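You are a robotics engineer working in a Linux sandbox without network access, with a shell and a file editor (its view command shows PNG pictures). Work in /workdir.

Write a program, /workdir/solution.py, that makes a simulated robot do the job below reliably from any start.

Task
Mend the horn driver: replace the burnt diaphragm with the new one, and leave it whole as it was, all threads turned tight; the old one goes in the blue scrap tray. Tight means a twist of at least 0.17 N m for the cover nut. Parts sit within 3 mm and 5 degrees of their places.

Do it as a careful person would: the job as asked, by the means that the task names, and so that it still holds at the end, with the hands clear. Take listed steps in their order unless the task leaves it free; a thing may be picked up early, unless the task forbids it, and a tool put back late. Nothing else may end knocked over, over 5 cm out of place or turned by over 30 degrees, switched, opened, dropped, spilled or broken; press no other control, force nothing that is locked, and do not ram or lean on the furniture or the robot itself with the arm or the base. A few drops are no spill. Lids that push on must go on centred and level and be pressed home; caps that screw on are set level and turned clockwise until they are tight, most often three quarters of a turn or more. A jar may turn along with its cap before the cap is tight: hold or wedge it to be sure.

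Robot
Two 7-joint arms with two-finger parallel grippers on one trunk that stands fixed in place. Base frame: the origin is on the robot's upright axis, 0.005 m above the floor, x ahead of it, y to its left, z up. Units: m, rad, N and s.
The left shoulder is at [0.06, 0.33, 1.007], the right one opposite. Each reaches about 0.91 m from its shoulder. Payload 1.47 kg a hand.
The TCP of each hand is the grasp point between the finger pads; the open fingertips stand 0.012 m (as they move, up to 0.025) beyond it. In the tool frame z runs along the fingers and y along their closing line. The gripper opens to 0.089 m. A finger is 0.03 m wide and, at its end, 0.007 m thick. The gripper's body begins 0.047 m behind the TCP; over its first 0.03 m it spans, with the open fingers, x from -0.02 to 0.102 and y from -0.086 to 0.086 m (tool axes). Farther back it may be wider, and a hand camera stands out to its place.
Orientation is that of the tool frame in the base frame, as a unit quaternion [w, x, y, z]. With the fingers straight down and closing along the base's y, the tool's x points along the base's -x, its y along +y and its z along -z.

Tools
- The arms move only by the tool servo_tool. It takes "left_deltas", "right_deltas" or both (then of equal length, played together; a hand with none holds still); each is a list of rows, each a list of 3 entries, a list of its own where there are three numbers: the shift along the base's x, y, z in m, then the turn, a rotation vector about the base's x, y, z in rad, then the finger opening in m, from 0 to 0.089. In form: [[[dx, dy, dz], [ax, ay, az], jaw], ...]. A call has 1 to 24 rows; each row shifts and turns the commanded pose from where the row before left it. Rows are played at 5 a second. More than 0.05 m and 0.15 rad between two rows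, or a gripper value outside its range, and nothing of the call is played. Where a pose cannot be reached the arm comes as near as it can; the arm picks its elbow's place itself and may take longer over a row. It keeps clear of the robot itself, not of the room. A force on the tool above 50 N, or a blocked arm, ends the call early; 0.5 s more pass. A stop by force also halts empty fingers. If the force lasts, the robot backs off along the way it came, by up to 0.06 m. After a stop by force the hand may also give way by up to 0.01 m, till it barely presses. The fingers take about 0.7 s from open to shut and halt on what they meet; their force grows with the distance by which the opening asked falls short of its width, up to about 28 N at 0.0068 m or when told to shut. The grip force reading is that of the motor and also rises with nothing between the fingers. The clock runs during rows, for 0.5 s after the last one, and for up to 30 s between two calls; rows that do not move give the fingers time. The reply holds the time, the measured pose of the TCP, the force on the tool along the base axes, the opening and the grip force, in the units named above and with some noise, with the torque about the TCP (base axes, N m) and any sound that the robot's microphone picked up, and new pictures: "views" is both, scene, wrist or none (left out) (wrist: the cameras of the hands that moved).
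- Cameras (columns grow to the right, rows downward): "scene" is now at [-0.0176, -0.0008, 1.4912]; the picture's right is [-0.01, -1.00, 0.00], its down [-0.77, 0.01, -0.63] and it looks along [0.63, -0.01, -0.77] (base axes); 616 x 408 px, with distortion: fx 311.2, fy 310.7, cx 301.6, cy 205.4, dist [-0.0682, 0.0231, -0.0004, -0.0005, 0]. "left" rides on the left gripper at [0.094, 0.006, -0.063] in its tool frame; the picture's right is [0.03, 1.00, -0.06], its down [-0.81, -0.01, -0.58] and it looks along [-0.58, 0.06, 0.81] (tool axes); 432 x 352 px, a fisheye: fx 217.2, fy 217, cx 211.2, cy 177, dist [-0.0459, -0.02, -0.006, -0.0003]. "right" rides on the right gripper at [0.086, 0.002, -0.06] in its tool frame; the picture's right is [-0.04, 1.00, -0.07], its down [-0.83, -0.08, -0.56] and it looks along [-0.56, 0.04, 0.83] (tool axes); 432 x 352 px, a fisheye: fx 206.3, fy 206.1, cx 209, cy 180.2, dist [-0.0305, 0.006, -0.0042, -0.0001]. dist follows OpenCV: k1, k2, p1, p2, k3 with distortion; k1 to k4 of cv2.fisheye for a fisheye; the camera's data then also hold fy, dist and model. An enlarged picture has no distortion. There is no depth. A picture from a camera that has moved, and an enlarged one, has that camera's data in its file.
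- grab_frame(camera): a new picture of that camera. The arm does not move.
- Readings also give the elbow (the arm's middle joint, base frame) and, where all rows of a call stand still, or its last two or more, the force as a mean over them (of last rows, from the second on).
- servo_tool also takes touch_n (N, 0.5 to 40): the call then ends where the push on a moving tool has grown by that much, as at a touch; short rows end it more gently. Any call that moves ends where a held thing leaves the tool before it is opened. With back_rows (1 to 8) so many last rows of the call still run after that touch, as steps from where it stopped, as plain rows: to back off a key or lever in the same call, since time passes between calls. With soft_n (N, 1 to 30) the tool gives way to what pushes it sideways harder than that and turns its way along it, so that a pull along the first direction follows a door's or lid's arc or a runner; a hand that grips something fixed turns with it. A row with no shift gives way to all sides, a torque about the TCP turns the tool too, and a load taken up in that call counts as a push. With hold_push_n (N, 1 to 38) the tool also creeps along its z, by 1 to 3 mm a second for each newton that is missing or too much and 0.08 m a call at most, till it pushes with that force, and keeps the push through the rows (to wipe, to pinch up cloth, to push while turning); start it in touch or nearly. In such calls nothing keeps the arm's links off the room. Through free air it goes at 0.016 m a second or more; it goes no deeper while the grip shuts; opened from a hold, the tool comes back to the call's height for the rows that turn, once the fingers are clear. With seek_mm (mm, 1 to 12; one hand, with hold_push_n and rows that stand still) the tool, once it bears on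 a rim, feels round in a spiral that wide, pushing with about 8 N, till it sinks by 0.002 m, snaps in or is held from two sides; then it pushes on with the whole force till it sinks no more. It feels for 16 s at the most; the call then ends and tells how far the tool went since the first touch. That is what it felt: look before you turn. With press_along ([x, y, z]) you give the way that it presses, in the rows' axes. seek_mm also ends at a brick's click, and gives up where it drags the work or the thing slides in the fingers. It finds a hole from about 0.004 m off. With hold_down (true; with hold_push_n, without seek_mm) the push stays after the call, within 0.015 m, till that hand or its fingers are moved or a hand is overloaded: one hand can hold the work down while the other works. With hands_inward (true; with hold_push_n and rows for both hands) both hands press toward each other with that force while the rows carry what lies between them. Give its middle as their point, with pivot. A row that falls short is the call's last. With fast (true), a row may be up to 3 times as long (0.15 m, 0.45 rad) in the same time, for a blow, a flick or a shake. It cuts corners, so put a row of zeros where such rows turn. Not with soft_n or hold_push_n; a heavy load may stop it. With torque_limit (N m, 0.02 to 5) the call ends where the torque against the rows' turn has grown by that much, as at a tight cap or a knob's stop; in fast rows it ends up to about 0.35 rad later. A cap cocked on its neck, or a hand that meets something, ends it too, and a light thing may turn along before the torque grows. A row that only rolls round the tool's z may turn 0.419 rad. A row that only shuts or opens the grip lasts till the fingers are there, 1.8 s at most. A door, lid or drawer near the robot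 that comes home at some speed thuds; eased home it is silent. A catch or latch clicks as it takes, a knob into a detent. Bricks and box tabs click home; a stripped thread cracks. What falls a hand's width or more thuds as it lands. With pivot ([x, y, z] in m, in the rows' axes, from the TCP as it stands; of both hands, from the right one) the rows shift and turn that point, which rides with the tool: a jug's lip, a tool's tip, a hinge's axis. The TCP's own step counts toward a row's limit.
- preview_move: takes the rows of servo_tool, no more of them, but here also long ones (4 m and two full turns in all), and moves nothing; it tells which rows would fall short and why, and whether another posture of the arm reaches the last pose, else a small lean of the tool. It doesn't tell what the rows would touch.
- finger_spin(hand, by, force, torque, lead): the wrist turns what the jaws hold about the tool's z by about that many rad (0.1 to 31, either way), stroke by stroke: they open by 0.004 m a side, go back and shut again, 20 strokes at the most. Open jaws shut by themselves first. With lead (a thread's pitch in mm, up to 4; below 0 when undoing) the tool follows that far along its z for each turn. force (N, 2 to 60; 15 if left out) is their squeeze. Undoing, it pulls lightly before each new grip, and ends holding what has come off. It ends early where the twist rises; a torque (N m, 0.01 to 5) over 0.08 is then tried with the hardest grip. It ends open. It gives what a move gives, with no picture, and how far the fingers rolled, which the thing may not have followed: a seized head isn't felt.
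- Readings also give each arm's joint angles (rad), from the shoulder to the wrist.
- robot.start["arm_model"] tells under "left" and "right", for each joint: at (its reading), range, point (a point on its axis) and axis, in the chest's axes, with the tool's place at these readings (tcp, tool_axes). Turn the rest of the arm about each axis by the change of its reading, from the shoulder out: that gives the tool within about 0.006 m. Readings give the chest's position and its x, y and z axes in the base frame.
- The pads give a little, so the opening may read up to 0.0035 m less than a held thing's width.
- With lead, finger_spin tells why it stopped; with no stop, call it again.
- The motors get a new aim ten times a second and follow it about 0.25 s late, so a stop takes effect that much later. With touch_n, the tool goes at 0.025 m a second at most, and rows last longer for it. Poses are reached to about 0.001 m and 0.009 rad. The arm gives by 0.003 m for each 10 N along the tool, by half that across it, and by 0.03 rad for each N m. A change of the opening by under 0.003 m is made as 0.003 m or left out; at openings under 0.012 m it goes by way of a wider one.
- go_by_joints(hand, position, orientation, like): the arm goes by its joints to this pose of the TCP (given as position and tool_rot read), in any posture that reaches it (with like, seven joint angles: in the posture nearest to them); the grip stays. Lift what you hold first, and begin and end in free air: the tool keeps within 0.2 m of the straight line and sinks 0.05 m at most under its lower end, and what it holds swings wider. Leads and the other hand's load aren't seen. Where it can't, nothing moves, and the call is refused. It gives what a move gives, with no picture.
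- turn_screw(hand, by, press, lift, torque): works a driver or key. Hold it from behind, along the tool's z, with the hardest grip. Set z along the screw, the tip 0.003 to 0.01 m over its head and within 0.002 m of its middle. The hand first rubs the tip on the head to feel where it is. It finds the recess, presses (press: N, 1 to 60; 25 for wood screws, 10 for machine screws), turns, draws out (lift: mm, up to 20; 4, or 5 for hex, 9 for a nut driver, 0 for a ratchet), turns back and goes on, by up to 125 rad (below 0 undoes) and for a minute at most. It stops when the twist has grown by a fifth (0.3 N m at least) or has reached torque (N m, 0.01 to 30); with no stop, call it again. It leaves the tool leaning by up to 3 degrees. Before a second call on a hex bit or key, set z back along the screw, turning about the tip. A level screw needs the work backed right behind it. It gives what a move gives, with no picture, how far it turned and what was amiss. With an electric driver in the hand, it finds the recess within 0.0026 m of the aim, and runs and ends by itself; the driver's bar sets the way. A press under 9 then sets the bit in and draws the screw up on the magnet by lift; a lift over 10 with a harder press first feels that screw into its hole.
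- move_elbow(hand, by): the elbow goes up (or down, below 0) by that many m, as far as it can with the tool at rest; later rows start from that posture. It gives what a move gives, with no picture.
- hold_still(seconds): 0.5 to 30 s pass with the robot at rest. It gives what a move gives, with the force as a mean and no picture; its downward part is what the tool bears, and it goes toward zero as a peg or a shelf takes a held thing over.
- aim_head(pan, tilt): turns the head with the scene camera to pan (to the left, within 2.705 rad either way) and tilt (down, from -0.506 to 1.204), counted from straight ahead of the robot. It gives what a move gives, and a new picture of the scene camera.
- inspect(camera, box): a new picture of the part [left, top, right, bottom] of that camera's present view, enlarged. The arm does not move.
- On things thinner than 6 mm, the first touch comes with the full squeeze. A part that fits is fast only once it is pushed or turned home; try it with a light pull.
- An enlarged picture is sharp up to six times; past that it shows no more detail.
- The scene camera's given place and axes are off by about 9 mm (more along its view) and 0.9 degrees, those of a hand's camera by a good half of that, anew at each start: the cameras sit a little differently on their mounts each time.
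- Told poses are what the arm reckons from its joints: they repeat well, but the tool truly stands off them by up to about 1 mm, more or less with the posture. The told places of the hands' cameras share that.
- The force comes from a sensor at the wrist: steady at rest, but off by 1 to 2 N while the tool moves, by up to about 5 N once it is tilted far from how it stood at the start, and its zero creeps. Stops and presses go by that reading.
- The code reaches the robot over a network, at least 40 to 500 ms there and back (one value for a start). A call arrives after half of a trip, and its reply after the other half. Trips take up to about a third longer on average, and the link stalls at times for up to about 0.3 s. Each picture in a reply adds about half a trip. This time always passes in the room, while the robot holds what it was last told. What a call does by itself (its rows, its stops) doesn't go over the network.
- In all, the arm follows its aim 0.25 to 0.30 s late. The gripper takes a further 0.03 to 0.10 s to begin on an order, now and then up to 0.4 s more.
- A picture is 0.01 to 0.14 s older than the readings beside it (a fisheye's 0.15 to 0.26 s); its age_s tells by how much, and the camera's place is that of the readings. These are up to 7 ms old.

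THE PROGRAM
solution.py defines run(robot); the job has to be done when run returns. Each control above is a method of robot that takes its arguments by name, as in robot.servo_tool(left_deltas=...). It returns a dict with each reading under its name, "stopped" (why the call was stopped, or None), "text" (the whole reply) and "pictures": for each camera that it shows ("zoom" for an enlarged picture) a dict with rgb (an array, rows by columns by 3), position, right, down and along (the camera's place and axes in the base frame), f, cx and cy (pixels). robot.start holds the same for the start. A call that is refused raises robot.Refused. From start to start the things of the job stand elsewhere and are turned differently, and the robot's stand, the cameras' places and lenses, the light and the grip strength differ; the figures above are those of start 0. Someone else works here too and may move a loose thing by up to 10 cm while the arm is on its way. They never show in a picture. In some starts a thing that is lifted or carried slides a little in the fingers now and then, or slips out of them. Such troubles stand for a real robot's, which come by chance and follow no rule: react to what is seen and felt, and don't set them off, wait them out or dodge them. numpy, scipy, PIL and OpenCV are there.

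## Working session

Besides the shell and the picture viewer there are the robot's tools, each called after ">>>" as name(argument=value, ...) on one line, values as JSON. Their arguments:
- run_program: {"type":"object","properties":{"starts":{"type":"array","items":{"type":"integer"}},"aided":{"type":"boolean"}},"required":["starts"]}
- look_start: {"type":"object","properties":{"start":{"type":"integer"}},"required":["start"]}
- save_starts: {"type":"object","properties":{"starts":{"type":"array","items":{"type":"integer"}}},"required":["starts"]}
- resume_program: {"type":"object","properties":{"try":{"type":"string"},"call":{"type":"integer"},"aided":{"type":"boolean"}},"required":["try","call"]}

Start 0 reads:
clock: 0.0
left_position: [0.4576, 0.4132, 1.0253]
left_tool_rot: [0.0, 0.001, 1.0, 0.0]
left_contact_force: [0.1, -0.1, 0.0]
left_moment: [0.01, 0.01, 0.0]
left_width: 0.0889
left_gripper_force: 0.0
left_joint angles: [-1.025, -0.333, 0.714, 2.122, 0.225, 1.283, 2.738]
left_elbow: [0.0589, 0.2621, 1.297]
right_position: [0.3829, -0.0837, 1.1029]
right_tool_rot: [0.0, 0.002, 1.0, 0.001]
right_contact_force: [0.0, 0.0, 0.1]
right_moment: [-0.01, 0.0, 0.0]
right_width: 0.0889
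right_gripper_force: 0.0
right_joint angles: [0.75, -0.239, -0.084, 1.902, -0.019, 1.477, -2.468]
right_elbow: [0.0489, -0.3461, 1.304]
chest position: [-0.0, -0.0001, 1.0071]
chest axes: [[1.0, -0.0004, 0.0], [0.0004, 1.0, 0.0], [0.0, 0.0, 1.0]]
head pan, tilt: [-0.01, 0.885]
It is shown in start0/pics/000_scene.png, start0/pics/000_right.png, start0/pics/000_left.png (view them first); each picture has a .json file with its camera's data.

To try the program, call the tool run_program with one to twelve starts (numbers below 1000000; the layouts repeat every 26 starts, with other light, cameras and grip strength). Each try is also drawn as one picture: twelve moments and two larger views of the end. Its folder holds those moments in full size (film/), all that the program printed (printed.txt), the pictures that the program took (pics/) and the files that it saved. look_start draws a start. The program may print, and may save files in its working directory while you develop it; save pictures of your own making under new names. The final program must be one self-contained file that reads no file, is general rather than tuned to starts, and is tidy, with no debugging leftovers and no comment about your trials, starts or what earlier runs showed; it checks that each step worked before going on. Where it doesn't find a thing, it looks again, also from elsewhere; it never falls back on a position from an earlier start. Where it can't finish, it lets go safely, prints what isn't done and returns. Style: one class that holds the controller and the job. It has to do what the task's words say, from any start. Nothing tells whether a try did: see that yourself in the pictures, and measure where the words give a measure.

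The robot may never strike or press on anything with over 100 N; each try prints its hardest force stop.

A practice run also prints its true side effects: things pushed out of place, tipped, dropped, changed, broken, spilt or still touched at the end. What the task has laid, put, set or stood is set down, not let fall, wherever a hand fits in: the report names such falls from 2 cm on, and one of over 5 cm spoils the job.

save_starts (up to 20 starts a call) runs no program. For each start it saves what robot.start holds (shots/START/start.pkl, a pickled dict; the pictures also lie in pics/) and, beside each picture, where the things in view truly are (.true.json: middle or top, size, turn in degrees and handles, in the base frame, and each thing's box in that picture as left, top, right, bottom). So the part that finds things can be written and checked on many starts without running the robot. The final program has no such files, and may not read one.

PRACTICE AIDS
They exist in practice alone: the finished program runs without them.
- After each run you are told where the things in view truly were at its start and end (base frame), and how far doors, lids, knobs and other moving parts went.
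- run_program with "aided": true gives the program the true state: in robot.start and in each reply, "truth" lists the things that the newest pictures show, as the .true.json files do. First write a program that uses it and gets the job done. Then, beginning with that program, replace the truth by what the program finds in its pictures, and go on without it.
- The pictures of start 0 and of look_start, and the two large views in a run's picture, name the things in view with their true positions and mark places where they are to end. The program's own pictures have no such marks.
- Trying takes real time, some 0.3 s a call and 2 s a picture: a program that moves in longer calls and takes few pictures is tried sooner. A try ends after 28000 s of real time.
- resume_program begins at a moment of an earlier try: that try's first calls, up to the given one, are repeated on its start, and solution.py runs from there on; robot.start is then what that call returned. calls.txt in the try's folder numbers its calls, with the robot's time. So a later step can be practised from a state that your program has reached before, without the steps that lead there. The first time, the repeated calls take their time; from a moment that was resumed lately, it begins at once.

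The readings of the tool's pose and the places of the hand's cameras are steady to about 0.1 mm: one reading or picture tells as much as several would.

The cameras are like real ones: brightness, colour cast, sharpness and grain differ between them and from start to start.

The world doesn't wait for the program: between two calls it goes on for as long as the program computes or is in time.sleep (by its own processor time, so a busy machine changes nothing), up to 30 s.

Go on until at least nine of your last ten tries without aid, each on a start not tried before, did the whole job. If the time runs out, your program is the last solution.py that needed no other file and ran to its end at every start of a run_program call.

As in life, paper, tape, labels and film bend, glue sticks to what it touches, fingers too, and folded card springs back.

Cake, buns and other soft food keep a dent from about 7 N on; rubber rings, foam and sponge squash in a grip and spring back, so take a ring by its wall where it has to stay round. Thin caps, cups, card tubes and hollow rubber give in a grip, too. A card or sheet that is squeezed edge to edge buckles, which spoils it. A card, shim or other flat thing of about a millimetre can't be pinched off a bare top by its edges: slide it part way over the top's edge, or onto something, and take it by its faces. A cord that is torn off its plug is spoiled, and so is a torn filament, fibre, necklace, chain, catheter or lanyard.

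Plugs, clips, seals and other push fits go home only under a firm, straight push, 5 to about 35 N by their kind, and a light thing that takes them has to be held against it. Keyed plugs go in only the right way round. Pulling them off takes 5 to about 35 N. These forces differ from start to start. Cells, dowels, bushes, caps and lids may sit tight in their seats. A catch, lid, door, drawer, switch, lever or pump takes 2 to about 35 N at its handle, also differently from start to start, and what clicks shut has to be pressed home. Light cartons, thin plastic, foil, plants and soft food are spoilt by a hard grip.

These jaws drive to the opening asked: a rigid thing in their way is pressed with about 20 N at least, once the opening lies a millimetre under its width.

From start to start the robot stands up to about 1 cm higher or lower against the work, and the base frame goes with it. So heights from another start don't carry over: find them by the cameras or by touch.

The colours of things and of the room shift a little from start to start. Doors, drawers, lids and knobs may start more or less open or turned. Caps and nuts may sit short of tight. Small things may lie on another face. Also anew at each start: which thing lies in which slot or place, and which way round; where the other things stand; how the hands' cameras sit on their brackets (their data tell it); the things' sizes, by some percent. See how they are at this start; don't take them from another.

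```bash
cd /workdir; ls -laR . | head -50; cat start0/pics/*.json; nproc; free -g; python3 -c "import cv2, scipy, numpy; print(cv2.__version__, scipy.__version__, numpy.__version__)"
```

```text
.:
total 16
drwxr-xr-x  4 agent agent 4096 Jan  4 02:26 .
drwxr-xr-x 22 root  root  4096 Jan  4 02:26 ..
drwxr-xr-x  2 agent agent 4096 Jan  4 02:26 pics
drwxr-xr-x  3 agent agent 4096 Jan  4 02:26 start0

./pics:
total 8
drwxr-xr-x 2 agent agent 4096 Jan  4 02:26 .
drwxr-xr-x 4 agent agent 4096 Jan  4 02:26 ..

./start0:
total 12
drwxr-xr-x 3 agent agent 4096 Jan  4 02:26 .
drwxr-xr-x 4 agent agent 4096 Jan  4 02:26 ..
drwxr-xr-x 2 agent agent 4096 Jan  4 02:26 pics

./start0/pics:
total 888
drwxr-xr-x 2 agent agent   4096 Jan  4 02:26 .
drwxr-xr-x 3 agent agent   4096 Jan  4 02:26 ..
-rw-r--r-- 1 agent agent    275 Jan  1  1970 000_left.json
-rw-r--r-- 1 agent agent 243830 Jan  1  1970 000_left.png
-rw-r--r-- 1 agent agent    275 Jan  1  1970 000_right.json
-rw-r--r-- 1 agent agent 231968 Jan  1  1970 000_right.png
-rw-r--r-- 1 agent agent    281 Jan  1  1970 000_scene.json
-rw-r--r-- 1 agent agent 407882 Jan  1  1970 000_scene.png
{"position": [0.3641, 0.4191, 1.0882], "right": [-0.0297, 0.9981, 0.0555], "down": [0.8131, -0.0082, 0.5819], "along": [0.5812, 0.0624, -0.8113], "f": 217.2, "cx": 211.2, "cy": 177.0, "fy": 217.0, "dist": [-0.0459, -0.02, -0.006, -0.0003], "model": "fisheye", "age_s": 0.218}{"position": [0.2975, -0.0806, 1.1641], "right": [0.0495, 0.996, 0.0741], "down": [0.8272, -0.0825, 0.5559], "along": [0.5598, 0.0338, -0.8279], "f": 206.3, "cx": 209.0, "cy": 180.2, "fy": 206.1, "dist": [-0.0305, 0.006, -0.0042, -0.0001], "model": "fisheye", "age_s": 0.157}{"position": [-0.0176, -0.0008, 1.4912], "right": [-0.0101, -0.9999, 0.0], "down": [-0.7742, 0.0078, -0.6329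], "along": [0.6328, -0.0064, -0.7743], "f": 311.2, "cx": 301.6, "cy": 205.4, "fy": 310.7, "dist": [-0.0682, 0.0231, -0.0004, -0.0005, 0], "model": "radial", "age_s": 0.038}2
               total        used        free      shared  buff/cache   available
Mem:               3           0           3           0           0           3
Swap:              0           0           0
4.12.0 1.16.1 2.3.5
```

View /workdir/start0/pics/000_scene.png

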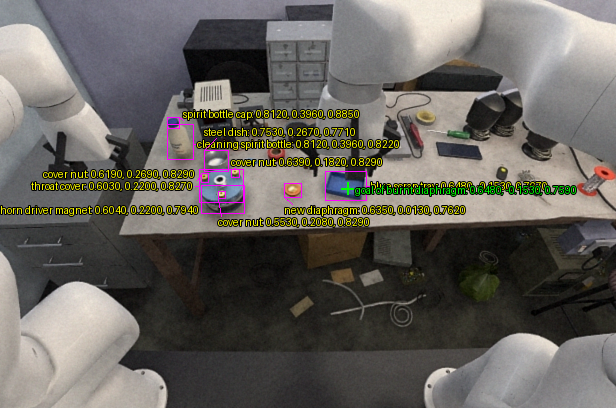

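View /workdir/start0/pics/000_right.png

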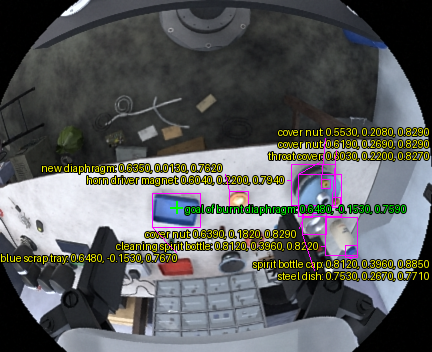

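View /workdir/start0/pics/000_left.png

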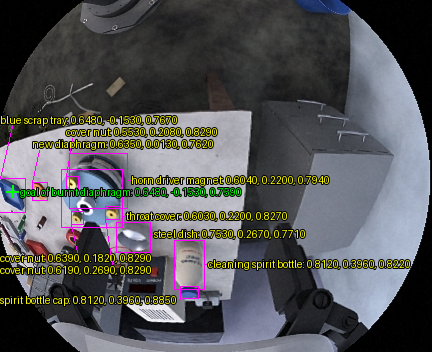

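>>> save_starts(starts=[0,1,2,3,4,5,6,7,8,9,10,11,12])

```text
shots/0: start.pkl, pics/000_scene.true.json, pics/000_right.true.json, pics/000_left.true.json
shots/1: start.pkl, pics/000_scene.true.json, pics/000_right.true.json, pics/000_left.true.json
shots/2: start.pkl, pics/000_scene.true.json, pics/000_right.true.json, pics/000_left.true.json
shots/3: start.pkl, pics/000_scene.true.json, pics/000_right.true.json, pics/000_left.true.json
shots/4: start.pkl, pics/000_scene.true.json, pics/000_right.true.json, pics/000_left.true.json
shots/5: start.pkl, pics/000_scene.true.json, pics/000_right.true.json, pics/000_left.true.json
shots/6: start.pkl, pics/000_scene.true.json, pics/000_right.true.json, pics/000_left.true.json
shots/7: start.pkl, pics/000_scene.true.json, pics/000_right.true.json, pics/000_left.true.json
shots/8: start.pkl, pics/000_scene.true.json, pics/000_right.true.json, pics/000_left.true.json
shots/9: start.pkl, pics/000_scene.true.json, pics/000_right.true.json, pics/000_left.true.json
shots/10: start.pkl, pics/000_scene.true.json, pics/000_right.true.json, pics/000_left.true.json
shots/11: start.pkl, pics/000_scene.true.json, pics/000_right.true.json, pics/000_left.true.json
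shots/12: start.pkl, pics/000_scene.true.json, pics/000_right.true.json, pics/000_left.true.json
```

>>> look_start(start=1)

```text
clock: 0.0
left_position: [0.3519, 0.3011, 1.096]
left_tool_rot: [0.0, -0.001, 1.0, 0.0]
left_contact_force: [-0.1, 0.1, 0.0]
left_moment: [-0.02, -0.01, 0.0]
left_width: 0.0887
left_gripper_force: 0.1
left_joint angles: [1.433, -1.037, -0.695, 2.162, -0.607, 1.84, -2.292]
left_elbow: [0.0609, 0.5639, 1.191]
right_position: [0.3905, -0.0292, 1.057]
right_tool_rot: [0.0, 0.0, 1.0, 0.0]
right_contact_force: [0.0, -0.1, -0.1]
right_moment: [0.01, 0.01, 0.0]
right_width: 0.0887
right_gripper_force: 0.1
right_joint angles: [0.654, -0.112, 0.079, 1.906, 0.009, 1.347, -2.41]
right_elbow: [0.0729, -0.3149, 1.3039]
chest position: [0.0002, -0.0001, 1.0071]
chest axes: [[1.0, 0.0005, 0.0], [-0.0005, 1.0, 0.0], [0.0, 0.0, 1.0]]
head pan, tilt: [0.325, 0.745]
pictures: runs/002_start1/pics/000_scene.png, runs/002_start1/pics/000_right.png, runs/002_start1/pics/000_left.png
```

```bash
cd /workdir; cat shots/0/pics/000_scene.true.json; echo; python3 -c "
import pickle
d=pickle.load(open('shots/0/start.pkl','rb'))
for k,v in d.items():
    if k=='pictures':
        for c,p in v.items(): print(c,{a:(b if a!='rgb' else b.shape) for a,b in p.items()})
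    else: print(k,repr(v))
"
```

```text
{"time_s": 0.0, "things": [{"name": "horn driver magnet", "centre": [0.604, 0.22, 0.794], "size": [0.126, 0.126, 0.077], "yaw": -137.0, "tilt": 0, "foot_top_z": [0.755, 0.832], "box": [201, 185, 244, 213]}, {"name": "new diaphragm", "centre": [0.635, 0.013, 0.762], "size": [0.052, 0.052, 0.014], "yaw": -174.0, "tilt": 0, "foot_top_z": [0.755, 0.769], "box": [284, 183, 301, 197]}, {"name": "throat cover", "centre": [0.603, 0.22, 0.827], "size": [0.126, 0.126, 0.025], "yaw": -137.0, "tilt": 0, "foot_top_z": [0.815, 0.84], "box": [199, 169, 243, 202]}, {"name": "cover nut", "centre": [0.639, 0.182, 0.829], "size": [0.021, 0.021, 0.016], "yaw": -137.0, "tilt": 0, "foot_top_z": [0.82, 0.837], "box": [231, 169, 239, 177]}, {"name": "cover nut", "centre": [0.619, 0.269, 0.829], "size": [0.021, 0.021, 0.016], "yaw": -137.0, "tilt": 0, "foot_top_z": [0.82, 0.837], "box": [201, 173, 208, 182]}, {"name": "cover nut", "centre": [0.553, 0.208, 0.829], "size": [0.021, 0.021, 0.016], "yaw": -34.0, "tilt": 0, "foot_top_z": [0.821, 0.837], "box": [218, 191, 225, 198]}, {"name": "blue scrap tray", "top": [0.648, -0.153, 0.759], "size": [0.105, 0.075], "yaw": -106.0}, {"name": "spirit bottle cap", "centre": [0.812, 0.396, 0.885], "size": [0.035, 0.035, 0.015], "yaw": -111.0, "tilt": 0, "foot_top_z": [0.877, 0.892], "box": [167, 117, 179, 128]}, {"name": "cleaning spirit bottle", "centre": [0.812, 0.396, 0.822], "size": [0.062, 0.062, 0.134], "yaw": -111.0, "tilt": 0, "foot_top_z": [0.755, 0.889], "box": [167, 124, 193, 159]}, {"name": "steel dish", "centre": [0.753, 0.267, 0.771], "size": [0.076, 0.074, 0.033], "yaw": -36.0, "tilt": 0, "foot_top_z": [0.755, 0.788], "box": [204, 150, 228, 171]}, {"name": "blue scrap tray", "centre": [0.648, -0.153,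 0.767], "size": [0.115, 0.084, 0.023], "yaw": -106.0, "tilt": 0, "foot_top_z": [0.755, 0.778], "box": [325, 171, 366, 200]}]}
stopped None
text 'clock: 0.0\nleft_position: [0.4576, 0.4132, 1.0253]\nleft_tool_rot: [0.0, 0.001, 1.0, 0.0]\nleft_contact_force: [0.1, -0.1, 0.0]\nleft_moment: [0.01, 0.01, 0.0]\nleft_width: 0.0889\nleft_gripper_force: 0.0\nleft_joint angles: [-1.025, -0.333, 0.714, 2.122, 0.225, 1.283, 2.738]\nleft_elbow: [0.0589, 0.2621, 1.297]\nright_position: [0.3829, -0.0837, 1.1029]\nright_tool_rot: [0.0, 0.002, 1.0, 0.001]\nright_contact_force: [0.0, 0.0, 0.1]\nright_moment: [-0.01, 0.0, 0.0]\nright_width: 0.0889\nright_gripper_force: 0.0\nright_joint angles: [0.75, -0.239, -0.084, 1.902, -0.019, 1.477, -2.468]\nright_elbow: [0.0489, -0.3461, 1.304]\nchest position: [-0.0, -0.0001, 1.0071]\nchest axes: [[1.0, -0.0004, 0.0], [0.0004, 1.0, 0.0], [0.0, 0.0, 1.0]]\nhead pan, tilt: [-0.01, 0.885]'
clock 0.0
left_position [0.4576, 0.4132, 1.0253]
left_tool_rot [0.0, 0.001, 1.0, 0.0]
left_contact_force [0.1, -0.1, 0.0]
left_moment [0.01, 0.01, 0.0]
left_width 0.0889
left_gripper_force 0.0
left_joint angles [-1.025, -0.333, 0.714, 2.122, 0.225, 1.283, 2.738]
left_elbow [0.0589, 0.2621, 1.297]
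right_position [0.3829, -0.0837, 1.1029]
right_tool_rot [0.0, 0.002, 1.0, 0.001]
right_contact_force [0.0, 0.0, 0.1]
right_moment [-0.01, 0.0, 0.0]
right_width 0.0889
right_gripper_force 0.0
right_joint angles [0.75, -0.239, -0.084, 1.902, -0.019, 1.477, -2.468]
right_elbow [0.0489, -0.3461, 1.304]
chest position [-0.0, -0.0001, 1.0071]
chest axes [[1.0, -0.0004, 0.0], [0.0004, 1.0, 0.0], [0.0, 0.0, 1.0]]
head pan, tilt [-0.01, 0.885]
scene {'position': array([-1.7600e-02, -8.0000e-04,  1.4912e+00]), 'right': array([-0.0101, -0.9999,  0.    ]), 'down': array([-0.7742,  0.0078, -0.6329]), 'along': array([ 0.6328, -0.0064, -0.7743]), 'f': 311.2, 'cx': 301.6, 'cy': 205.4, 'fy': 310.7, 'dist': array([-0.0682,  0.0231, -0.0004, -0.0005,  0.    ]), 'model': 'radial', 'age_s': 0.038, 'rgb': (408, 616, 3)}
right {'position': array([ 0.2975, -0.0806,  1.1641]), 'right': array([0.0495, 0.996 , 0.0741]), 'down': array([ 0.8272, -0.0825,  0.5559]), 'along': array([ 0.5598,  0.0338, -0.8279]), 'f': 206.3, 'cx': 209.0, 'cy': 180.2, 'fy': 206.1, 'dist': array([-0.0305,  0.006 , -0.0042, -0.0001]), 'model': 'fisheye', 'age_s': 0.157, 'rgb': (352, 432, 3)}
left {'position': array([0.3641, 0.4191, 1.0882]), 'right': array([-0.0297,  0.9981,  0.0555]), 'down': array([ 0.8131, -0.0082,  0.5819]), 'along': array([ 0.5812,  0.0624, -0.8113]), 'f': 217.2, 'cx': 211.2, 'cy': 177.0, 'fy': 217.0, 'dist': array([-0.0459, -0.02  , -0.006 , -0.0003]), 'model': 'fisheye', 'age_s': 0.218, 'rgb': (352, 432, 3)}
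arm_model {'left': {'at': [-1.02468, -0.33301, 0.71419, 2.12162, 0.22532, 1.28317, 2.73755], 'range': [[-3.05433, 3.05433], [-2.02458, 2.05949], [-3.05433, 3.05433], [-0.05236, 3.15905], [-3.05433, 3.05433], [-1.65806, 3.10669], [-3.05433, 3.05433]], 'point': [[0.06, 0.33, 0.0], [0.06, 0.33, 0.0], [0.0103, 0.2482, 0.2769], [0.0591, 0.2623, 0.2899], [0.3877, 0.3837, 0.265], [0.3877, 0.3837, 0.265], [0.4576, 0.4135, 0.168]], 'axis': [[0.0, 0.0, -1.0], [-0.8545, 0.5194, 0.0], [0.1698, 0.2793, -0.9451], [-0.3241, 0.9215, 0.2141], [-0.8819, -0.3762, 0.2841], [-0.3924, 0.9198, 0.0], [0.0004, 0.0002, 1.0]], 'slides': [False, False, False, False, False, False, False], 'tcp': [0.4575, 0.4135, 0.0182], 'tool_axes': [[-1.0, 0.0008, 0.0004], [0.0008, 1.0, -0.0002], [-0.0004, -0.0002, -1.0]]}, 'right': {'at': [0.75014, -0.23998, -0.08412, 1.90241, -0.0192, 1.47725, -2.46859], 'range': [[-3.05433, 3.05433], [-2.02458, 2.05949], [-3.05433, 3.05433], [-0.05236, 3.15905], [-3.05433, 3.05433], [-1.65806, 3.10669], [-3.05433, 3.05433]], 'point': [[0.06, -0.33, 0.0], [0.06, -0.33, 0.0], [0.0091, -0.3775, 0.2846], [0.0492, -0.346, 0.297], [0.3231, -0.131, 0.3426], [0.3231, -0.131, 0.3426], [0.3827, -0.0836, 0.2456]], 'axis': [[0.0, 0.0, 1.0], [-0.6817, 0.7316, 0.0], [-0.1739, -0.162, 0.9714], [-0.6196, 0.7847, 0.02], [0.7803, 0.6185, -0.0924], [-0.6211, 0.7837, 0.0008], [0.0004, 0.0014, -1.0]], 'slides': [False, False, False, False, False, False, False], 'tcp': [0.3827, -0.0834, 0.0958], 'tool_axes': [[-1.0, 0.0029, -0.0004], [0.0029, 1.0, 0.0014], [0.0004, 0.0014, -1.0]]}}
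```

View /workdir/runs/002_start1/pics/000_scene.png

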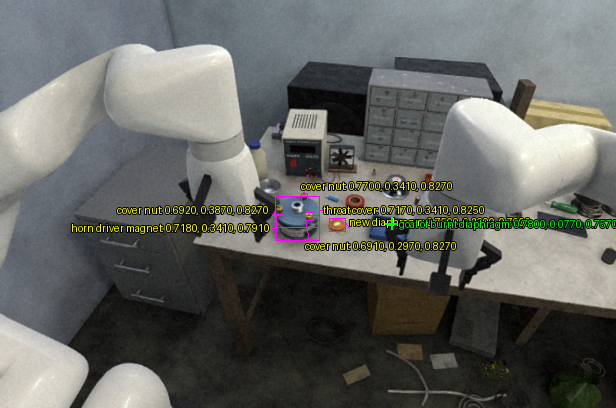

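```bash
cd /workdir; cat > tab.py <<'E'
import json,pickle,sys,glob
for s in sorted(int(x.split('/')[1]) for x in glob.glob('shots/*')):
    d=pickle.load(open(f'shots/{s}/start.pkl','rb'))
    print('==',s,d['left_position'],d['right_position'],d['head pan, tilt'],d['left_joint angles'],d['right_joint angles'])
    seen=set()
    for c in ['scene','left','right']:
        for t in json.load(open(f'shots/{s}/pics/000_{c}.true.json'))['things']:
            k=(t['name'],str(t.get('centre',t.get('top'))))
            if k in seen: continue
            seen.add(k)
            if 'bottle' in t['name'] and 'cap' in t['name']: continue
            if 'top' in t: continue
            print('  ',c[0],t['name'][:14].ljust(14),t.get('centre',t.get('top')),t['size'],t['yaw'],t.get('tilt'),t.get('foot_top_z'))
E
python3 tab.py
python3 -c "
import pickle,cv2,numpy as np
ims=[pickle.load(open(f'shots/{s}/start.pkl','rb'))['pictures']['scene']['rgb'] for s in range(12)]
cv2.imwrite('m.png',np.vstack([np.hstack(ims[i*3:i*3+3]) for i in range(4)])[:,:,::-1])
"
```

```text
== 0 [0.4576, 0.4132, 1.0253] [0.3829, -0.0837, 1.1029] [-0.01, 0.885] [-1.025, -0.333, 0.714, 2.122, 0.225, 1.283, 2.738] [0.75, -0.239, -0.084, 1.902, -0.019, 1.477, -2.468]
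   s horn driver ma [0.604, 0.22, 0.794] [0.126, 0.126, 0.077] -137.0 0 [0.755, 0.832]
   s new diaphragm  [0.635, 0.013, 0.762] [0.052, 0.052, 0.014] -174.0 0 [0.755, 0.769]
   s throat cover   [0.603, 0.22, 0.827] [0.126, 0.126, 0.025] -137.0 0 [0.815, 0.84]
   s cover nut      [0.639, 0.182, 0.829] [0.021, 0.021, 0.016] -137.0 0 [0.82, 0.837]
   s cover nut      [0.619, 0.269, 0.829] [0.021, 0.021, 0.016] -137.0 0 [0.82, 0.837]
   s cover nut      [0.553, 0.208, 0.829] [0.021, 0.021, 0.016] -34.0 0 [0.821, 0.837]
   s cleaning spiri [0.812, 0.396, 0.822] [0.062, 0.062, 0.134] -111.0 0 [0.755, 0.889]
   s steel dish     [0.753, 0.267, 0.771] [0.076, 0.074, 0.033] -36.0 0 [0.755, 0.788]
   s blue scrap tra [0.648, -0.153, 0.767] [0.115, 0.084, 0.023] -106.0 0 [0.755, 0.778]
== 1 [0.3519, 0.3011, 1.096] [0.3905, -0.0292, 1.057] [0.325, 0.745] [1.433, -1.037, -0.695, 2.162, -0.607, 1.84, -2.292] [0.654, -0.112, 0.079, 1.906, 0.009, 1.347, -2.41]
   s horn driver ma [0.718, 0.341, 0.791] [0.128, 0.128, 0.078] -91.0 0 [0.752, 0.83]
   s new diaphragm  [0.756, 0.23, 0.76] [0.052, 0.052, 0.014] 172.0 0 [0.753, 0.767]
   s throat cover   [0.717, 0.341, 0.825] [0.128, 0.127, 0.025] -91.0 0 [0.813, 0.838]
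   s cover nut      [0.77, 0.341, 0.827] [0.021, 0.021, 0.016] -91.0 0 [0.819, 0.835]
   s cover nut      [0.692, 0.387, 0.827] [0.021, 0.021, 0.016] -91.0 0 [0.819, 0.835]
   s cover nut      [0.691, 0.297, 0.827] [0.021, 0.021, 0.016] 77.0 0 [0.819, 0.836]
== 2 [0.5042, 0.3936, 1.0456] [0.4881, -0.0902, 1.0459] [0.12, 0.81] [-1.395, -0.272, 1.119, 1.923, 0.251, 1.347, 2.794] [0.384, 0.037, 0.131, 1.773, -0.005, 1.332, -2.627]
   s horn driver ma [0.648, 0.218, 0.792] [0.123, 0.123, 0.075] -121.0 0 [0.755, 0.83]
   s new diaphragm  [0.598, 0.066, 0.762] [0.05, 0.05, 0.014] 151.0 0 [0.755, 0.769]
   s throat cover   [0.647, 0.218, 0.825] [0.123, 0.123, 0.024] -121.0 0 [0.813, 0.837]
   s cover nut      [0.691, 0.191, 0.827] [0.021, 0.021, 0.016] -121.0 0 [0.819, 0.834]
   s cover nut      [0.649, 0.268, 0.827] [0.021, 0.021, 0.016] -121.0 0 [0.819, 0.834]
   s cover nut      [0.603, 0.193, 0.827] [0.021, 0.021, 0.016] -121.0 0 [0.819, 0.834]
   s blue scrap tra [0.661, -0.077, 0.765] [0.118, 0.095, 0.021] -64.0 0 [0.755, 0.776]
   s steel dish     [0.748, 0.332, 0.772] [0.08, 0.078, 0.035] -108.0 0 [0.755, 0.79]
   s brown capacito [0.774, -0.037, 0.771] [0.017, 0.017, 0.031] -111.0 0 [0.755, 0.786]
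   s cleaning spiri [0.83, 0.457, 0.822] [0.062, 0.062, 0.134] -68.0 0 [0.755, 0.889]Traceback (most recent call last):
  File "/workdir/tab.py", line 13, in <module>
    print('  ',c[0],t['name'][:14].ljust(14),t.get('centre',t.get('top')),t['size'],t['yaw'],t.get('tilt'),t.get('foot_top_z'))
                                                                          ~^^^^^^^^
KeyError: 'size'
```

View /workdir/m.png

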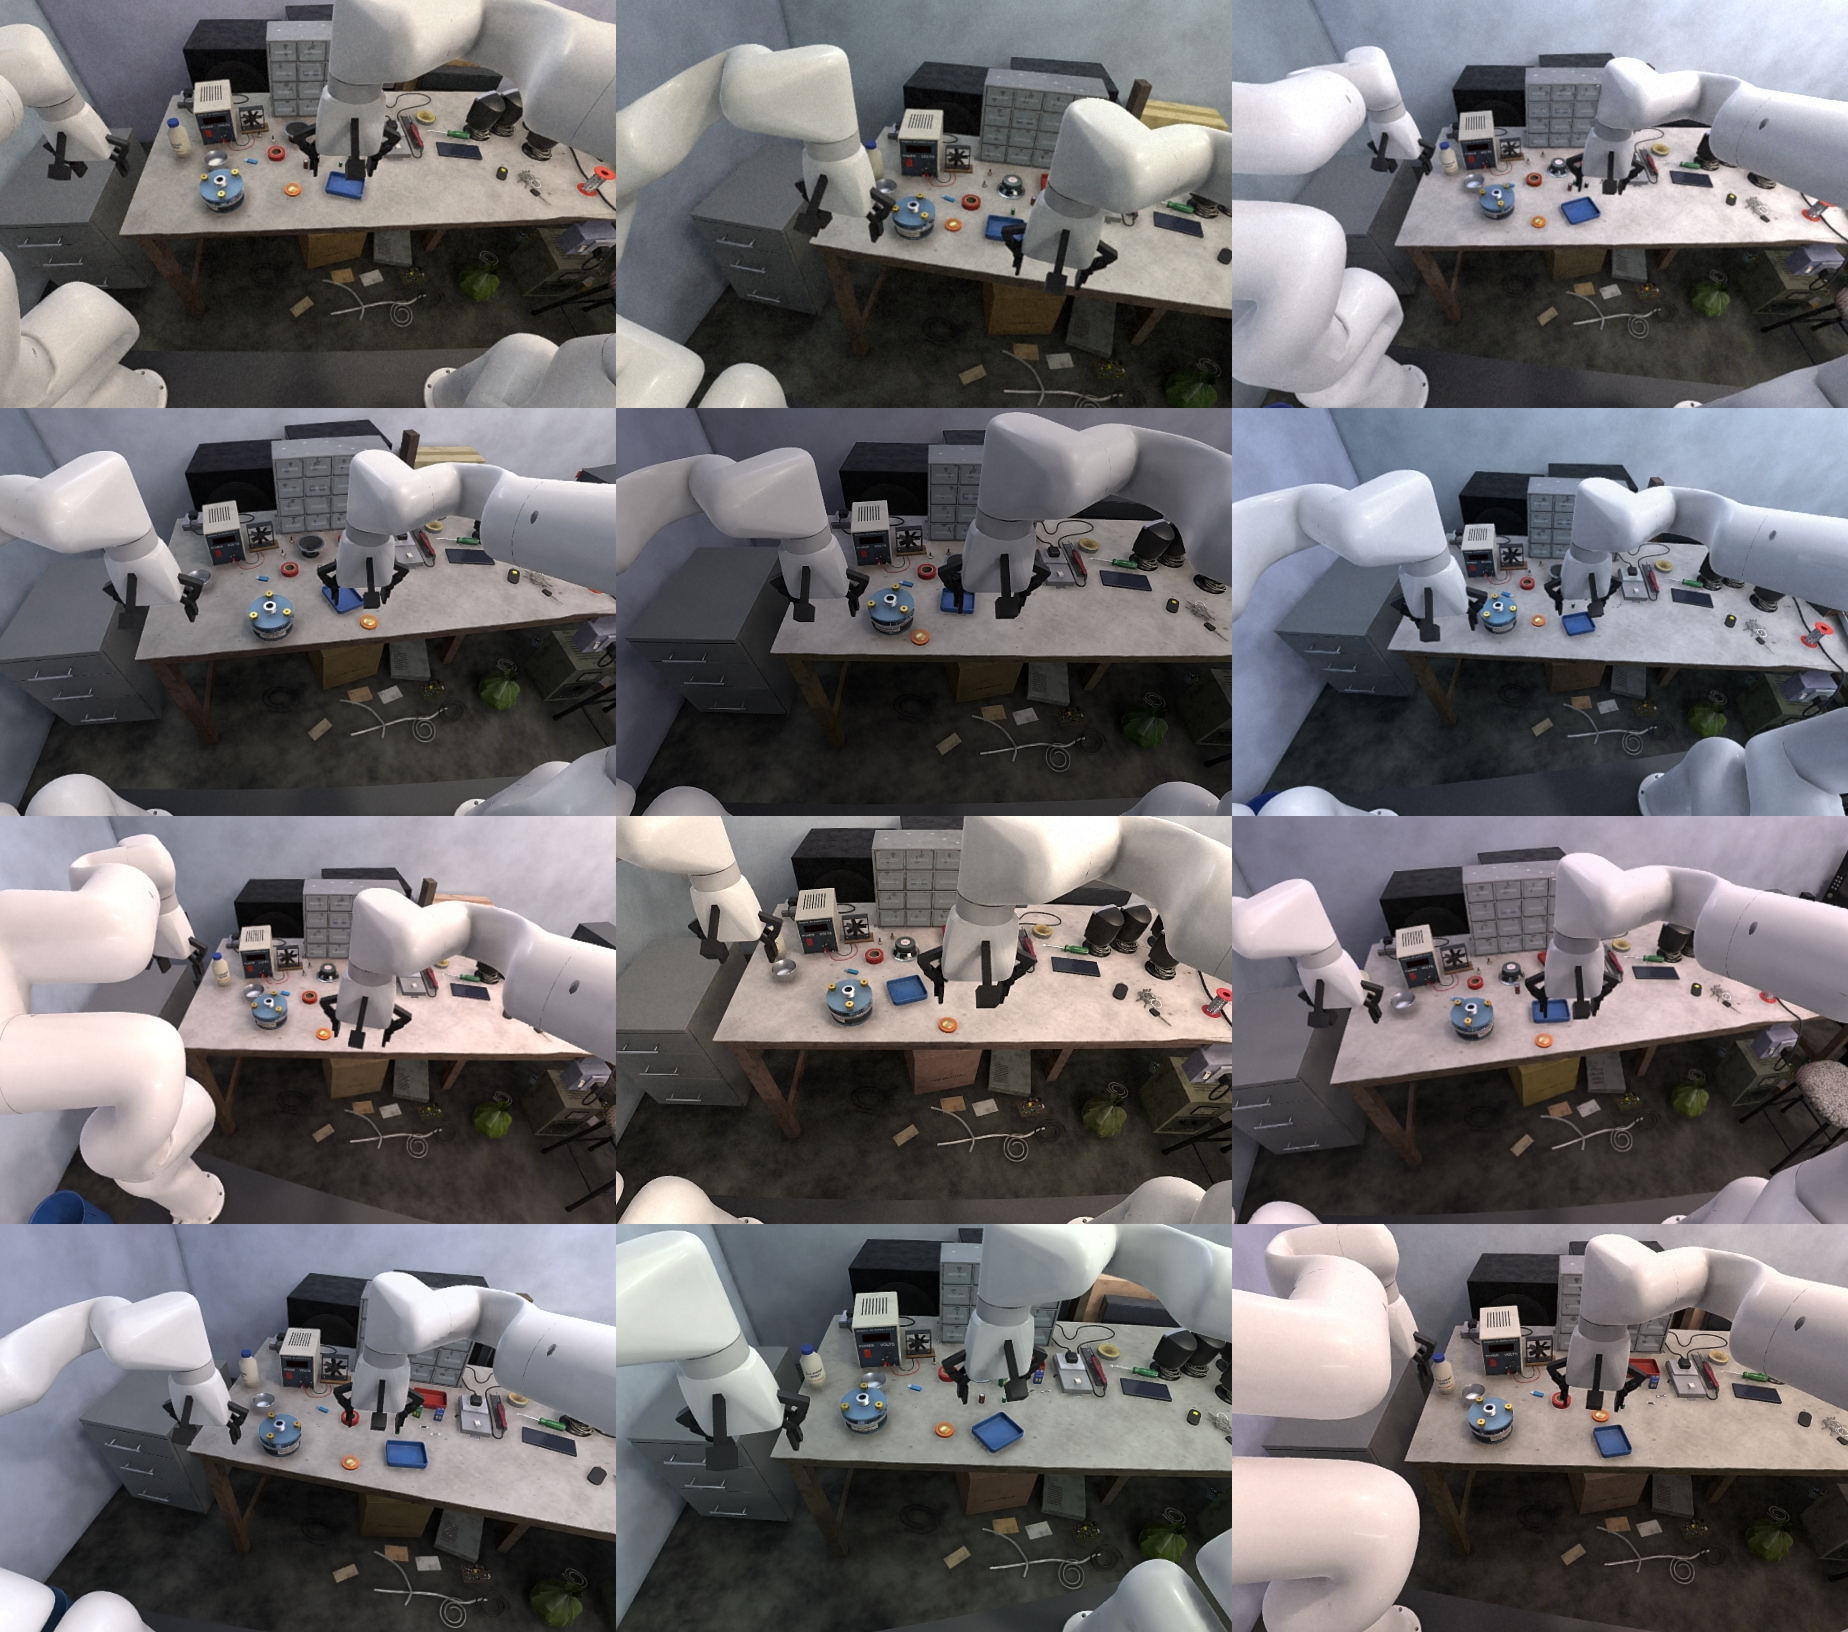

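```bash
cd /workdir; sed -i "s/t\['size'\],t\['yaw'\]/t.get('size'),t.get('yaw')/" tab.py; sed -i "s/if 'top' in t: continue/if 'top' in t or 'nut' in t['name'] or 'cover' in t['name'] or 'spir' in t['name']: continue/" tab.py; python3 tab.py | cut -c1-170; cat shots/2/pics/000_left.true.json | head -c 3000
```

```text
== 0 [0.4576, 0.4132, 1.0253] [0.3829, -0.0837, 1.1029] [-0.01, 0.885] [-1.025, -0.333, 0.714, 2.122, 0.225, 1.283, 2.738] [0.75, -0.239, -0.084, 1.902, -0.019, 1.477, -2
   s horn driver ma [0.604, 0.22, 0.794] [0.126, 0.126, 0.077] -137.0 0 [0.755, 0.832]
   s new diaphragm  [0.635, 0.013, 0.762] [0.052, 0.052, 0.014] -174.0 0 [0.755, 0.769]
   s steel dish     [0.753, 0.267, 0.771] [0.076, 0.074, 0.033] -36.0 0 [0.755, 0.788]
   s blue scrap tra [0.648, -0.153, 0.767] [0.115, 0.084, 0.023] -106.0 0 [0.755, 0.778]
== 1 [0.3519, 0.3011, 1.096] [0.3905, -0.0292, 1.057] [0.325, 0.745] [1.433, -1.037, -0.695, 2.162, -0.607, 1.84, -2.292] [0.654, -0.112, 0.079, 1.906, 0.009, 1.347, -2.4
   s horn driver ma [0.718, 0.341, 0.791] [0.128, 0.128, 0.078] -91.0 0 [0.752, 0.83]
   s new diaphragm  [0.756, 0.23, 0.76] [0.052, 0.052, 0.014] 172.0 0 [0.753, 0.767]
== 2 [0.5042, 0.3936, 1.0456] [0.4881, -0.0902, 1.0459] [0.12, 0.81] [-1.395, -0.272, 1.119, 1.923, 0.251, 1.347, 2.794] [0.384, 0.037, 0.131, 1.773, -0.005, 1.332, -2.62
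   s horn driver ma [0.648, 0.218, 0.792] [0.123, 0.123, 0.075] -121.0 0 [0.755, 0.83]
   s new diaphragm  [0.598, 0.066, 0.762] [0.05, 0.05, 0.014] 151.0 0 [0.755, 0.769]
   s blue scrap tra [0.661, -0.077, 0.765] [0.118, 0.095, 0.021] -64.0 0 [0.755, 0.776]
   s steel dish     [0.748, 0.332, 0.772] [0.08, 0.078, 0.035] -108.0 0 [0.755, 0.79]
   s brown capacito [0.774, -0.037, 0.771] [0.017, 0.017, 0.031] -111.0 0 [0.755, 0.786]
   s supply power s [0.845, 0.365, 0.816] None None None None
   s black capacito [0.797, -0.101, 0.768] [0.016, 0.016, 0.026] -27.0 0 [0.755, 0.781]
   s green capacito [0.807, -0.054, 0.765] [0.012, 0.012, 0.021] -83.0 0 [0.755, 0.776]
   s supply volts k [0.853, 0.3, 0.813] None None None None
== 3 [0.3825, 0.2599, 1.0644] [0.4509, -0.102, 1.023] [-0.021, 0.84] [0.803, -0.574, -0.438, 2.229, -0.234, 1.447, -2.686] [0.463, -0.086, 0.061, 1.976, 0.007, 1.253, -2.
   s horn driver ma [0.605, 0.109, 0.794] [0.127, 0.127, 0.077] -84.0 0 [0.755, 0.833]
   s new diaphragm  [0.602, -0.171, 0.763] [0.052, 0.052, 0.014] 151.0 0 [0.756, 0.77]
   s blue scrap tra [0.706, -0.103, 0.766] [0.118, 0.091, 0.02] -155.0 0 [0.755, 0.776]
== 4 [0.4228, 0.1889, 1.0562] [0.3788, -0.0993, 1.1083] [-0.009, 0.805] [1.672, -0.674, -0.96, 2.063, -0.536, 1.517, -2.278] [0.834, -0.283, -0.173, 1.922, -0.049, 1.497,
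   s horn driver ma [0.652, 0.103, 0.809] [0.132, 0.132, 0.08] -103.0 0 [0.769, 0.849]
   s new diaphragm  [0.58, 0.021, 0.777] [0.054, 0.054, 0.015] -4.0 0 [0.769, 0.784]
== 5 [0.3725, 0.1199, 1.0865] [0.4324, -0.1654, 1.0453] [-0.106, 0.81] [1.012, -0.368, -0.34, 2.042, -0.122, 1.45, -2.435] [1.15, -0.312, -0.635, 2.068, -0.188, 1.332, -2
   s horn driver ma [0.659, 0.04, 0.798] [0.126, 0.126, 0.077] -78.0 0 [0.76, 0.837]
   s new diaphragm  [0.645, -0.096, 0.767] [0.052, 0.052, 0.014] 175.0 0 [0.76, 0.774]
   s blue scrap tra [0.61, -0.234, 0.771] [0.103, 0.084, 0.022] -82.0 0 [0.76, 0.782]
   s green capacito [0.702, -0.235, 0.77] [0.013, 0.013, 0.021] -45.0 0 [0.76, 0.781]
   s brown capacito [0.758, -0.189, 0.776] [0.019, 0.019, 0.033] -88.0 0 [0.76, 0.793]
   s black capacito [0.742, -0.294, 0.773] [0.016, 0.016, 0.026] -132.0 0 [0.76, 0.786]
== 6 [0.4312, 0.4728, 1.1083] [0.3895, 0.0412, 1.0551] [0.279, 0.778] [-1.321, -0.394, 0.754, 1.901, 0.267, 1.536, 2.525] [0.742, 0.058, 0.106, 1.719, -0.007, 1.365, -2.2
   s horn driver ma [0.657, 0.377, 0.793] [0.125, 0.125, 0.076] -88.0 0 [0.755, 0.831]
   s new diaphragm  [0.63, 0.176, 0.762] [0.051, 0.051, 0.014] -56.0 0 [0.755, 0.769]
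== 7 [0.5018, 0.3168, 1.0965] [0.3813, -0.0882, 1.1088] [0.012, 0.833] [1.705, -0.705, -1.164, 1.756, -0.642, 1.682, -2.58] [0.75, -0.25, -0.089, 1.894, -0.023, 1.496, -2
   s horn driver ma [0.673, 0.178, 0.791] [0.128, 0.128, 0.078] -140.0 0 [0.752, 0.83]
   s new diaphragm  [0.614, -0.095, 0.759] [0.052, 0.052, 0.014] -84.0 0 [0.752, 0.766]
== 8 [0.4818, 0.333, 1.0307] [0.4491, -0.1126, 1.0582] [-0.066, 0.84] [1.602, -0.867, -1.133, 2.002, -0.764, 1.593, -2.505] [0.654, -0.117, -0.136, 1.906, -0.016, 1.351, 
   s horn driver ma [0.694, 0.128, 0.8] [0.128, 0.128, 0.078] -36.0 0 [0.761, 0.839]
   s new diaphragm  [0.621, -0.083, 0.768] [0.053, 0.053, 0.014] -44.0 0 [0.761, 0.776]
   s steel dish     [0.796, 0.367, 0.78] [0.081, 0.079, 0.038] -49.0 0 [0.761, 0.799]
   s blue scrap tra [0.74, -0.114, 0.772] [0.118, 0.09, 0.022] -89.0 0 [0.761, 0.783]
== 9 [0.4424, 0.2997, 1.0238] [0.5001, -0.0284, 1.0495] [0.127, 0.805] [1.569, -0.932, -1.025, 2.138, -0.757, 1.602, -2.377] [0.302, 0.197, 0.34, 1.573, -0.066, 1.382, -2
   s horn driver ma [0.675, 0.228, 0.804] [0.126, 0.126, 0.077] -49.0 0 [0.766, 0.842]
   s new diaphragm  [0.621, 0.011, 0.773] [0.051, 0.051, 0.014] 100.0 0 [0.766, 0.78]
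   s blue scrap tra [0.672, -0.151, 0.777] [0.116, 0.092, 0.024] -87.0 0 [0.766, 0.789]
   s green capacito [0.771, -0.13, 0.775] [0.014, 0.014, 0.019] -102.0 0 [0.766, 0.785]
   s insulating tap [0.813, 0.026, 0.775] [0.061, 0.061, 0.019] -51.0 0 [0.766, 0.784]
   s brown capacito [0.84, -0.07, 0.781] [0.017, 0.017, 0.031] -123.0 0 [0.766, 0.796]
   s black capacito [0.833, -0.132, 0.778] [0.016, 0.016, 0.026] -117.0 0 [0.766, 0.791]
== 10 [0.3496, 0.1752, 1.1015] [0.4227, -0.1876, 1.0802] [-0.185, 0.808] [1.155, -0.581, -0.466, 2.115, -0.25, 1.557, -2.382] [1.635, -0.62, -0.923, 1.997, -0.48, 1.553, 
   s horn driver ma [0.711, 0.058, 0.792] [0.127, 0.127, 0.077] -96.0 0 [0.754, 0.831]
   s new diaphragm  [0.627, -0.153, 0.761] [0.052, 0.052, 0.014] -9.0 0 [0.753, 0.768]
   s blue scrap tra [0.59, -0.293, 0.764] [0.115, 0.097, 0.021] -66.0 0 [0.753, 0.774]
   s brown capacito [0.722, -0.284, 0.769] [0.017, 0.017, 0.031] -111.0 0 [0.753, 0.784]
== 11 [0.4585, 0.3668, 1.0967] [0.4633, -0.0065, 1.0664] [0.173, 0.813] [-1.358, -0.552, 0.941, 1.916, 0.438, 1.573, 2.648] [0.48, 0.134, 0.213, 1.597, -0.028, 1.414, -2.
   s horn driver ma [0.628, 0.26, 0.803] [0.13, 0.13, 0.079] -41.0 0 [0.764, 0.843]
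   s new diaphragm  [0.73, -0.055, 0.771] [0.053, 0.053, 0.015] 40.0 0 [0.764, 0.778]
   s blue scrap tra [0.626, -0.09, 0.774] [0.102, 0.087, 0.021] 19.0 0 [0.764, 0.784]
   s steel dish     [0.743, 0.349, 0.783] [0.075, 0.074, 0.037] -68.0 0 [0.764, 0.801]
   s insulating tap [0.775, 0.071, 0.773] [0.06, 0.06, 0.019] -79.0 0 [0.764, 0.782]
   s brown capacito [0.797, -0.043, 0.78] [0.019, 0.019, 0.033] -105.0 0 [0.764, 0.797]
   s green capacito [0.779, -0.123, 0.774] [0.013, 0.013, 0.02] -57.0 0 [0.764, 0.784]
== 12 [0.3598, 0.3969, 1.0995] [0.4635, 0.0049, 1.0224] [0.253, 0.799] [-1.042, -0.709, 0.532, 2.162, 0.339, 1.613, 2.538] [0.487, 0.161, 0.225, 1.691, -0.038, 1.293, -2.
   s horn driver ma [0.602, 0.329, 0.806] [0.128, 0.128, 0.078] -124.0 0 [0.767, 0.845]
   s new diaphragm  [0.633, 0.128, 0.774] [0.052, 0.052, 0.014] -37.0 0 [0.767, 0.781]
   s blue scrap tra [0.743, 0.032, 0.778] [0.112, 0.089, 0.022] 136.0 0 [0.767, 0.789]
{"time_s": 0.0, "things": [{"name": "horn driver magnet", "centre": [0.648, 0.218, 0.792], "size": [0.123, 0.123, 0.075], "yaw": -121.0, "tilt": 0, "foot_top_z": [0.755, 0.83], "box": [94, 158, 150, 209]}, {"name": "new diaphragm", "centre": [0.598, 0.066, 0.762], "size": [0.05, 0.05, 0.014], "yaw": 151.0, "tilt": 0, "foot_top_z": [0.755, 0.769], "box": [54, 149, 72, 172]}, {"name": "throat cover", "centre": [0.647, 0.218, 0.825], "size": [0.123, 0.123, 0.024], "yaw": -121.0, "tilt": 0, "foot_top_z": [0.813, 0.837], "box": [86, 171, 146, 226]}, {"name": "cover nut", "centre": [0.691, 0.191, 0.827], "size": [0.021, 0.021, 0.016], "yaw": -121.0, "tilt": 0, "foot_top_z": [0.819, 0.834], "box": [99, 214, 111, 226]}, {"name": "cover nut", "centre": [0.649, 0.268, 0.827], "size": [0.021, 0.021, 0.016], "yaw": -121.0, "tilt": 0, "foot_top_z": [0.819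, 0.834], "box": [131, 200, 143, 214]}, {"name": "cover nut", "centre": [0.603, 0.193, 0.827], "size": [0.021, 0.021, 0.016], "yaw": -121.0, "tilt": 0, "foot_top_z": [0.819, 0.834], "box": [88, 177, 101, 190]}, {"name": "blue scrap tray", "top": [0.661, -0.077, 0.759], "size": [0.108, 0.085], "yaw": -64.0}, {"name": "blue scrap tray", "centre": [0.661, -0.077, 0.765], "size": [0.118, 0.095, 0.021], "yaw": -64.0, "tilt": 0, "foot_top_z": [0.755, 0.776], "box": [17, 159, 53, 207]}, {"name": "spirit bottle cap", "centre": [0.83, 0.457, 0.885], "size": [0.035, 0.035, 0.015], "yaw": -68.0, "tilt": 0, "foot_top_z": [0.877, 0.892], "box": [227, 283, 244, 296]}, {"name": "steel dish", "centre": [0.748, 0.332, 0.772], "size": [0.08, 0.078, 0.035], "yaw": -108.0, "tilt": 0, "foot_top_z": [0.755, 0.79], "box": [159, 211, 196, 244]}, {"name": "brown capacitor", "centre": [0.774, -0.037, 0.771], "size": [0.017, 0.017, 0.031], "yaw": -111.0, "tilt": 0, "foot_top_z": [0.755, 0.786], "box": [49, 213, 60, 226]}, {"name": "cleaning spirit bottle", "centre": [0.83, 0.457, 0.822], "size": [0.062, 0.062, 0.134], "yaw": -68.0, "tilt": 0, "foot_top_z": [0.755, 0.889], "box": [218, 238, 249, 285]}, {"name": "supply power switch", "centre": [0.845, 0.365, 0.816], "moves": "turns", "axis": [-0.26, 0.97, 0.0], "pivot": [0.849, 0.366, 0.816], "now": -11.0, "shut_open": [-11.0, 11.0], "box": [189, 262, 198, 273]}, {"name": "black capacitor", "centre": [0.797, -0.101, 0.768], "size": [0.016, 0.016, 0.026], "yaw": -27.0, "tilt": 0, "foot_top_z": [0.755, 0.781], "box": [40, 216, 49, 227]}, {"name": "green capacitor", "centre": [0.807, -0.054, 0.765], "size": [0.012, 0.012, 0.021], "yaw": -83.0, "tilt": 0, "foot_top_z": [0.755, 0.776], "box": [52, 221, 60, 230]}, {"name": "supply volts knob", "centre":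 [0.853, 0.3, 0.813], "handles": [[0.85, 0.3, 0.813]], "moves": "turns", "axis": [0.97, 0.26, 0.0], "pivot": [0.864, 0.303, 0.813], "now": -135.0, "shut_open": [-135.0, 135.0], "box": [162, 262, 172, 271]}]}
```

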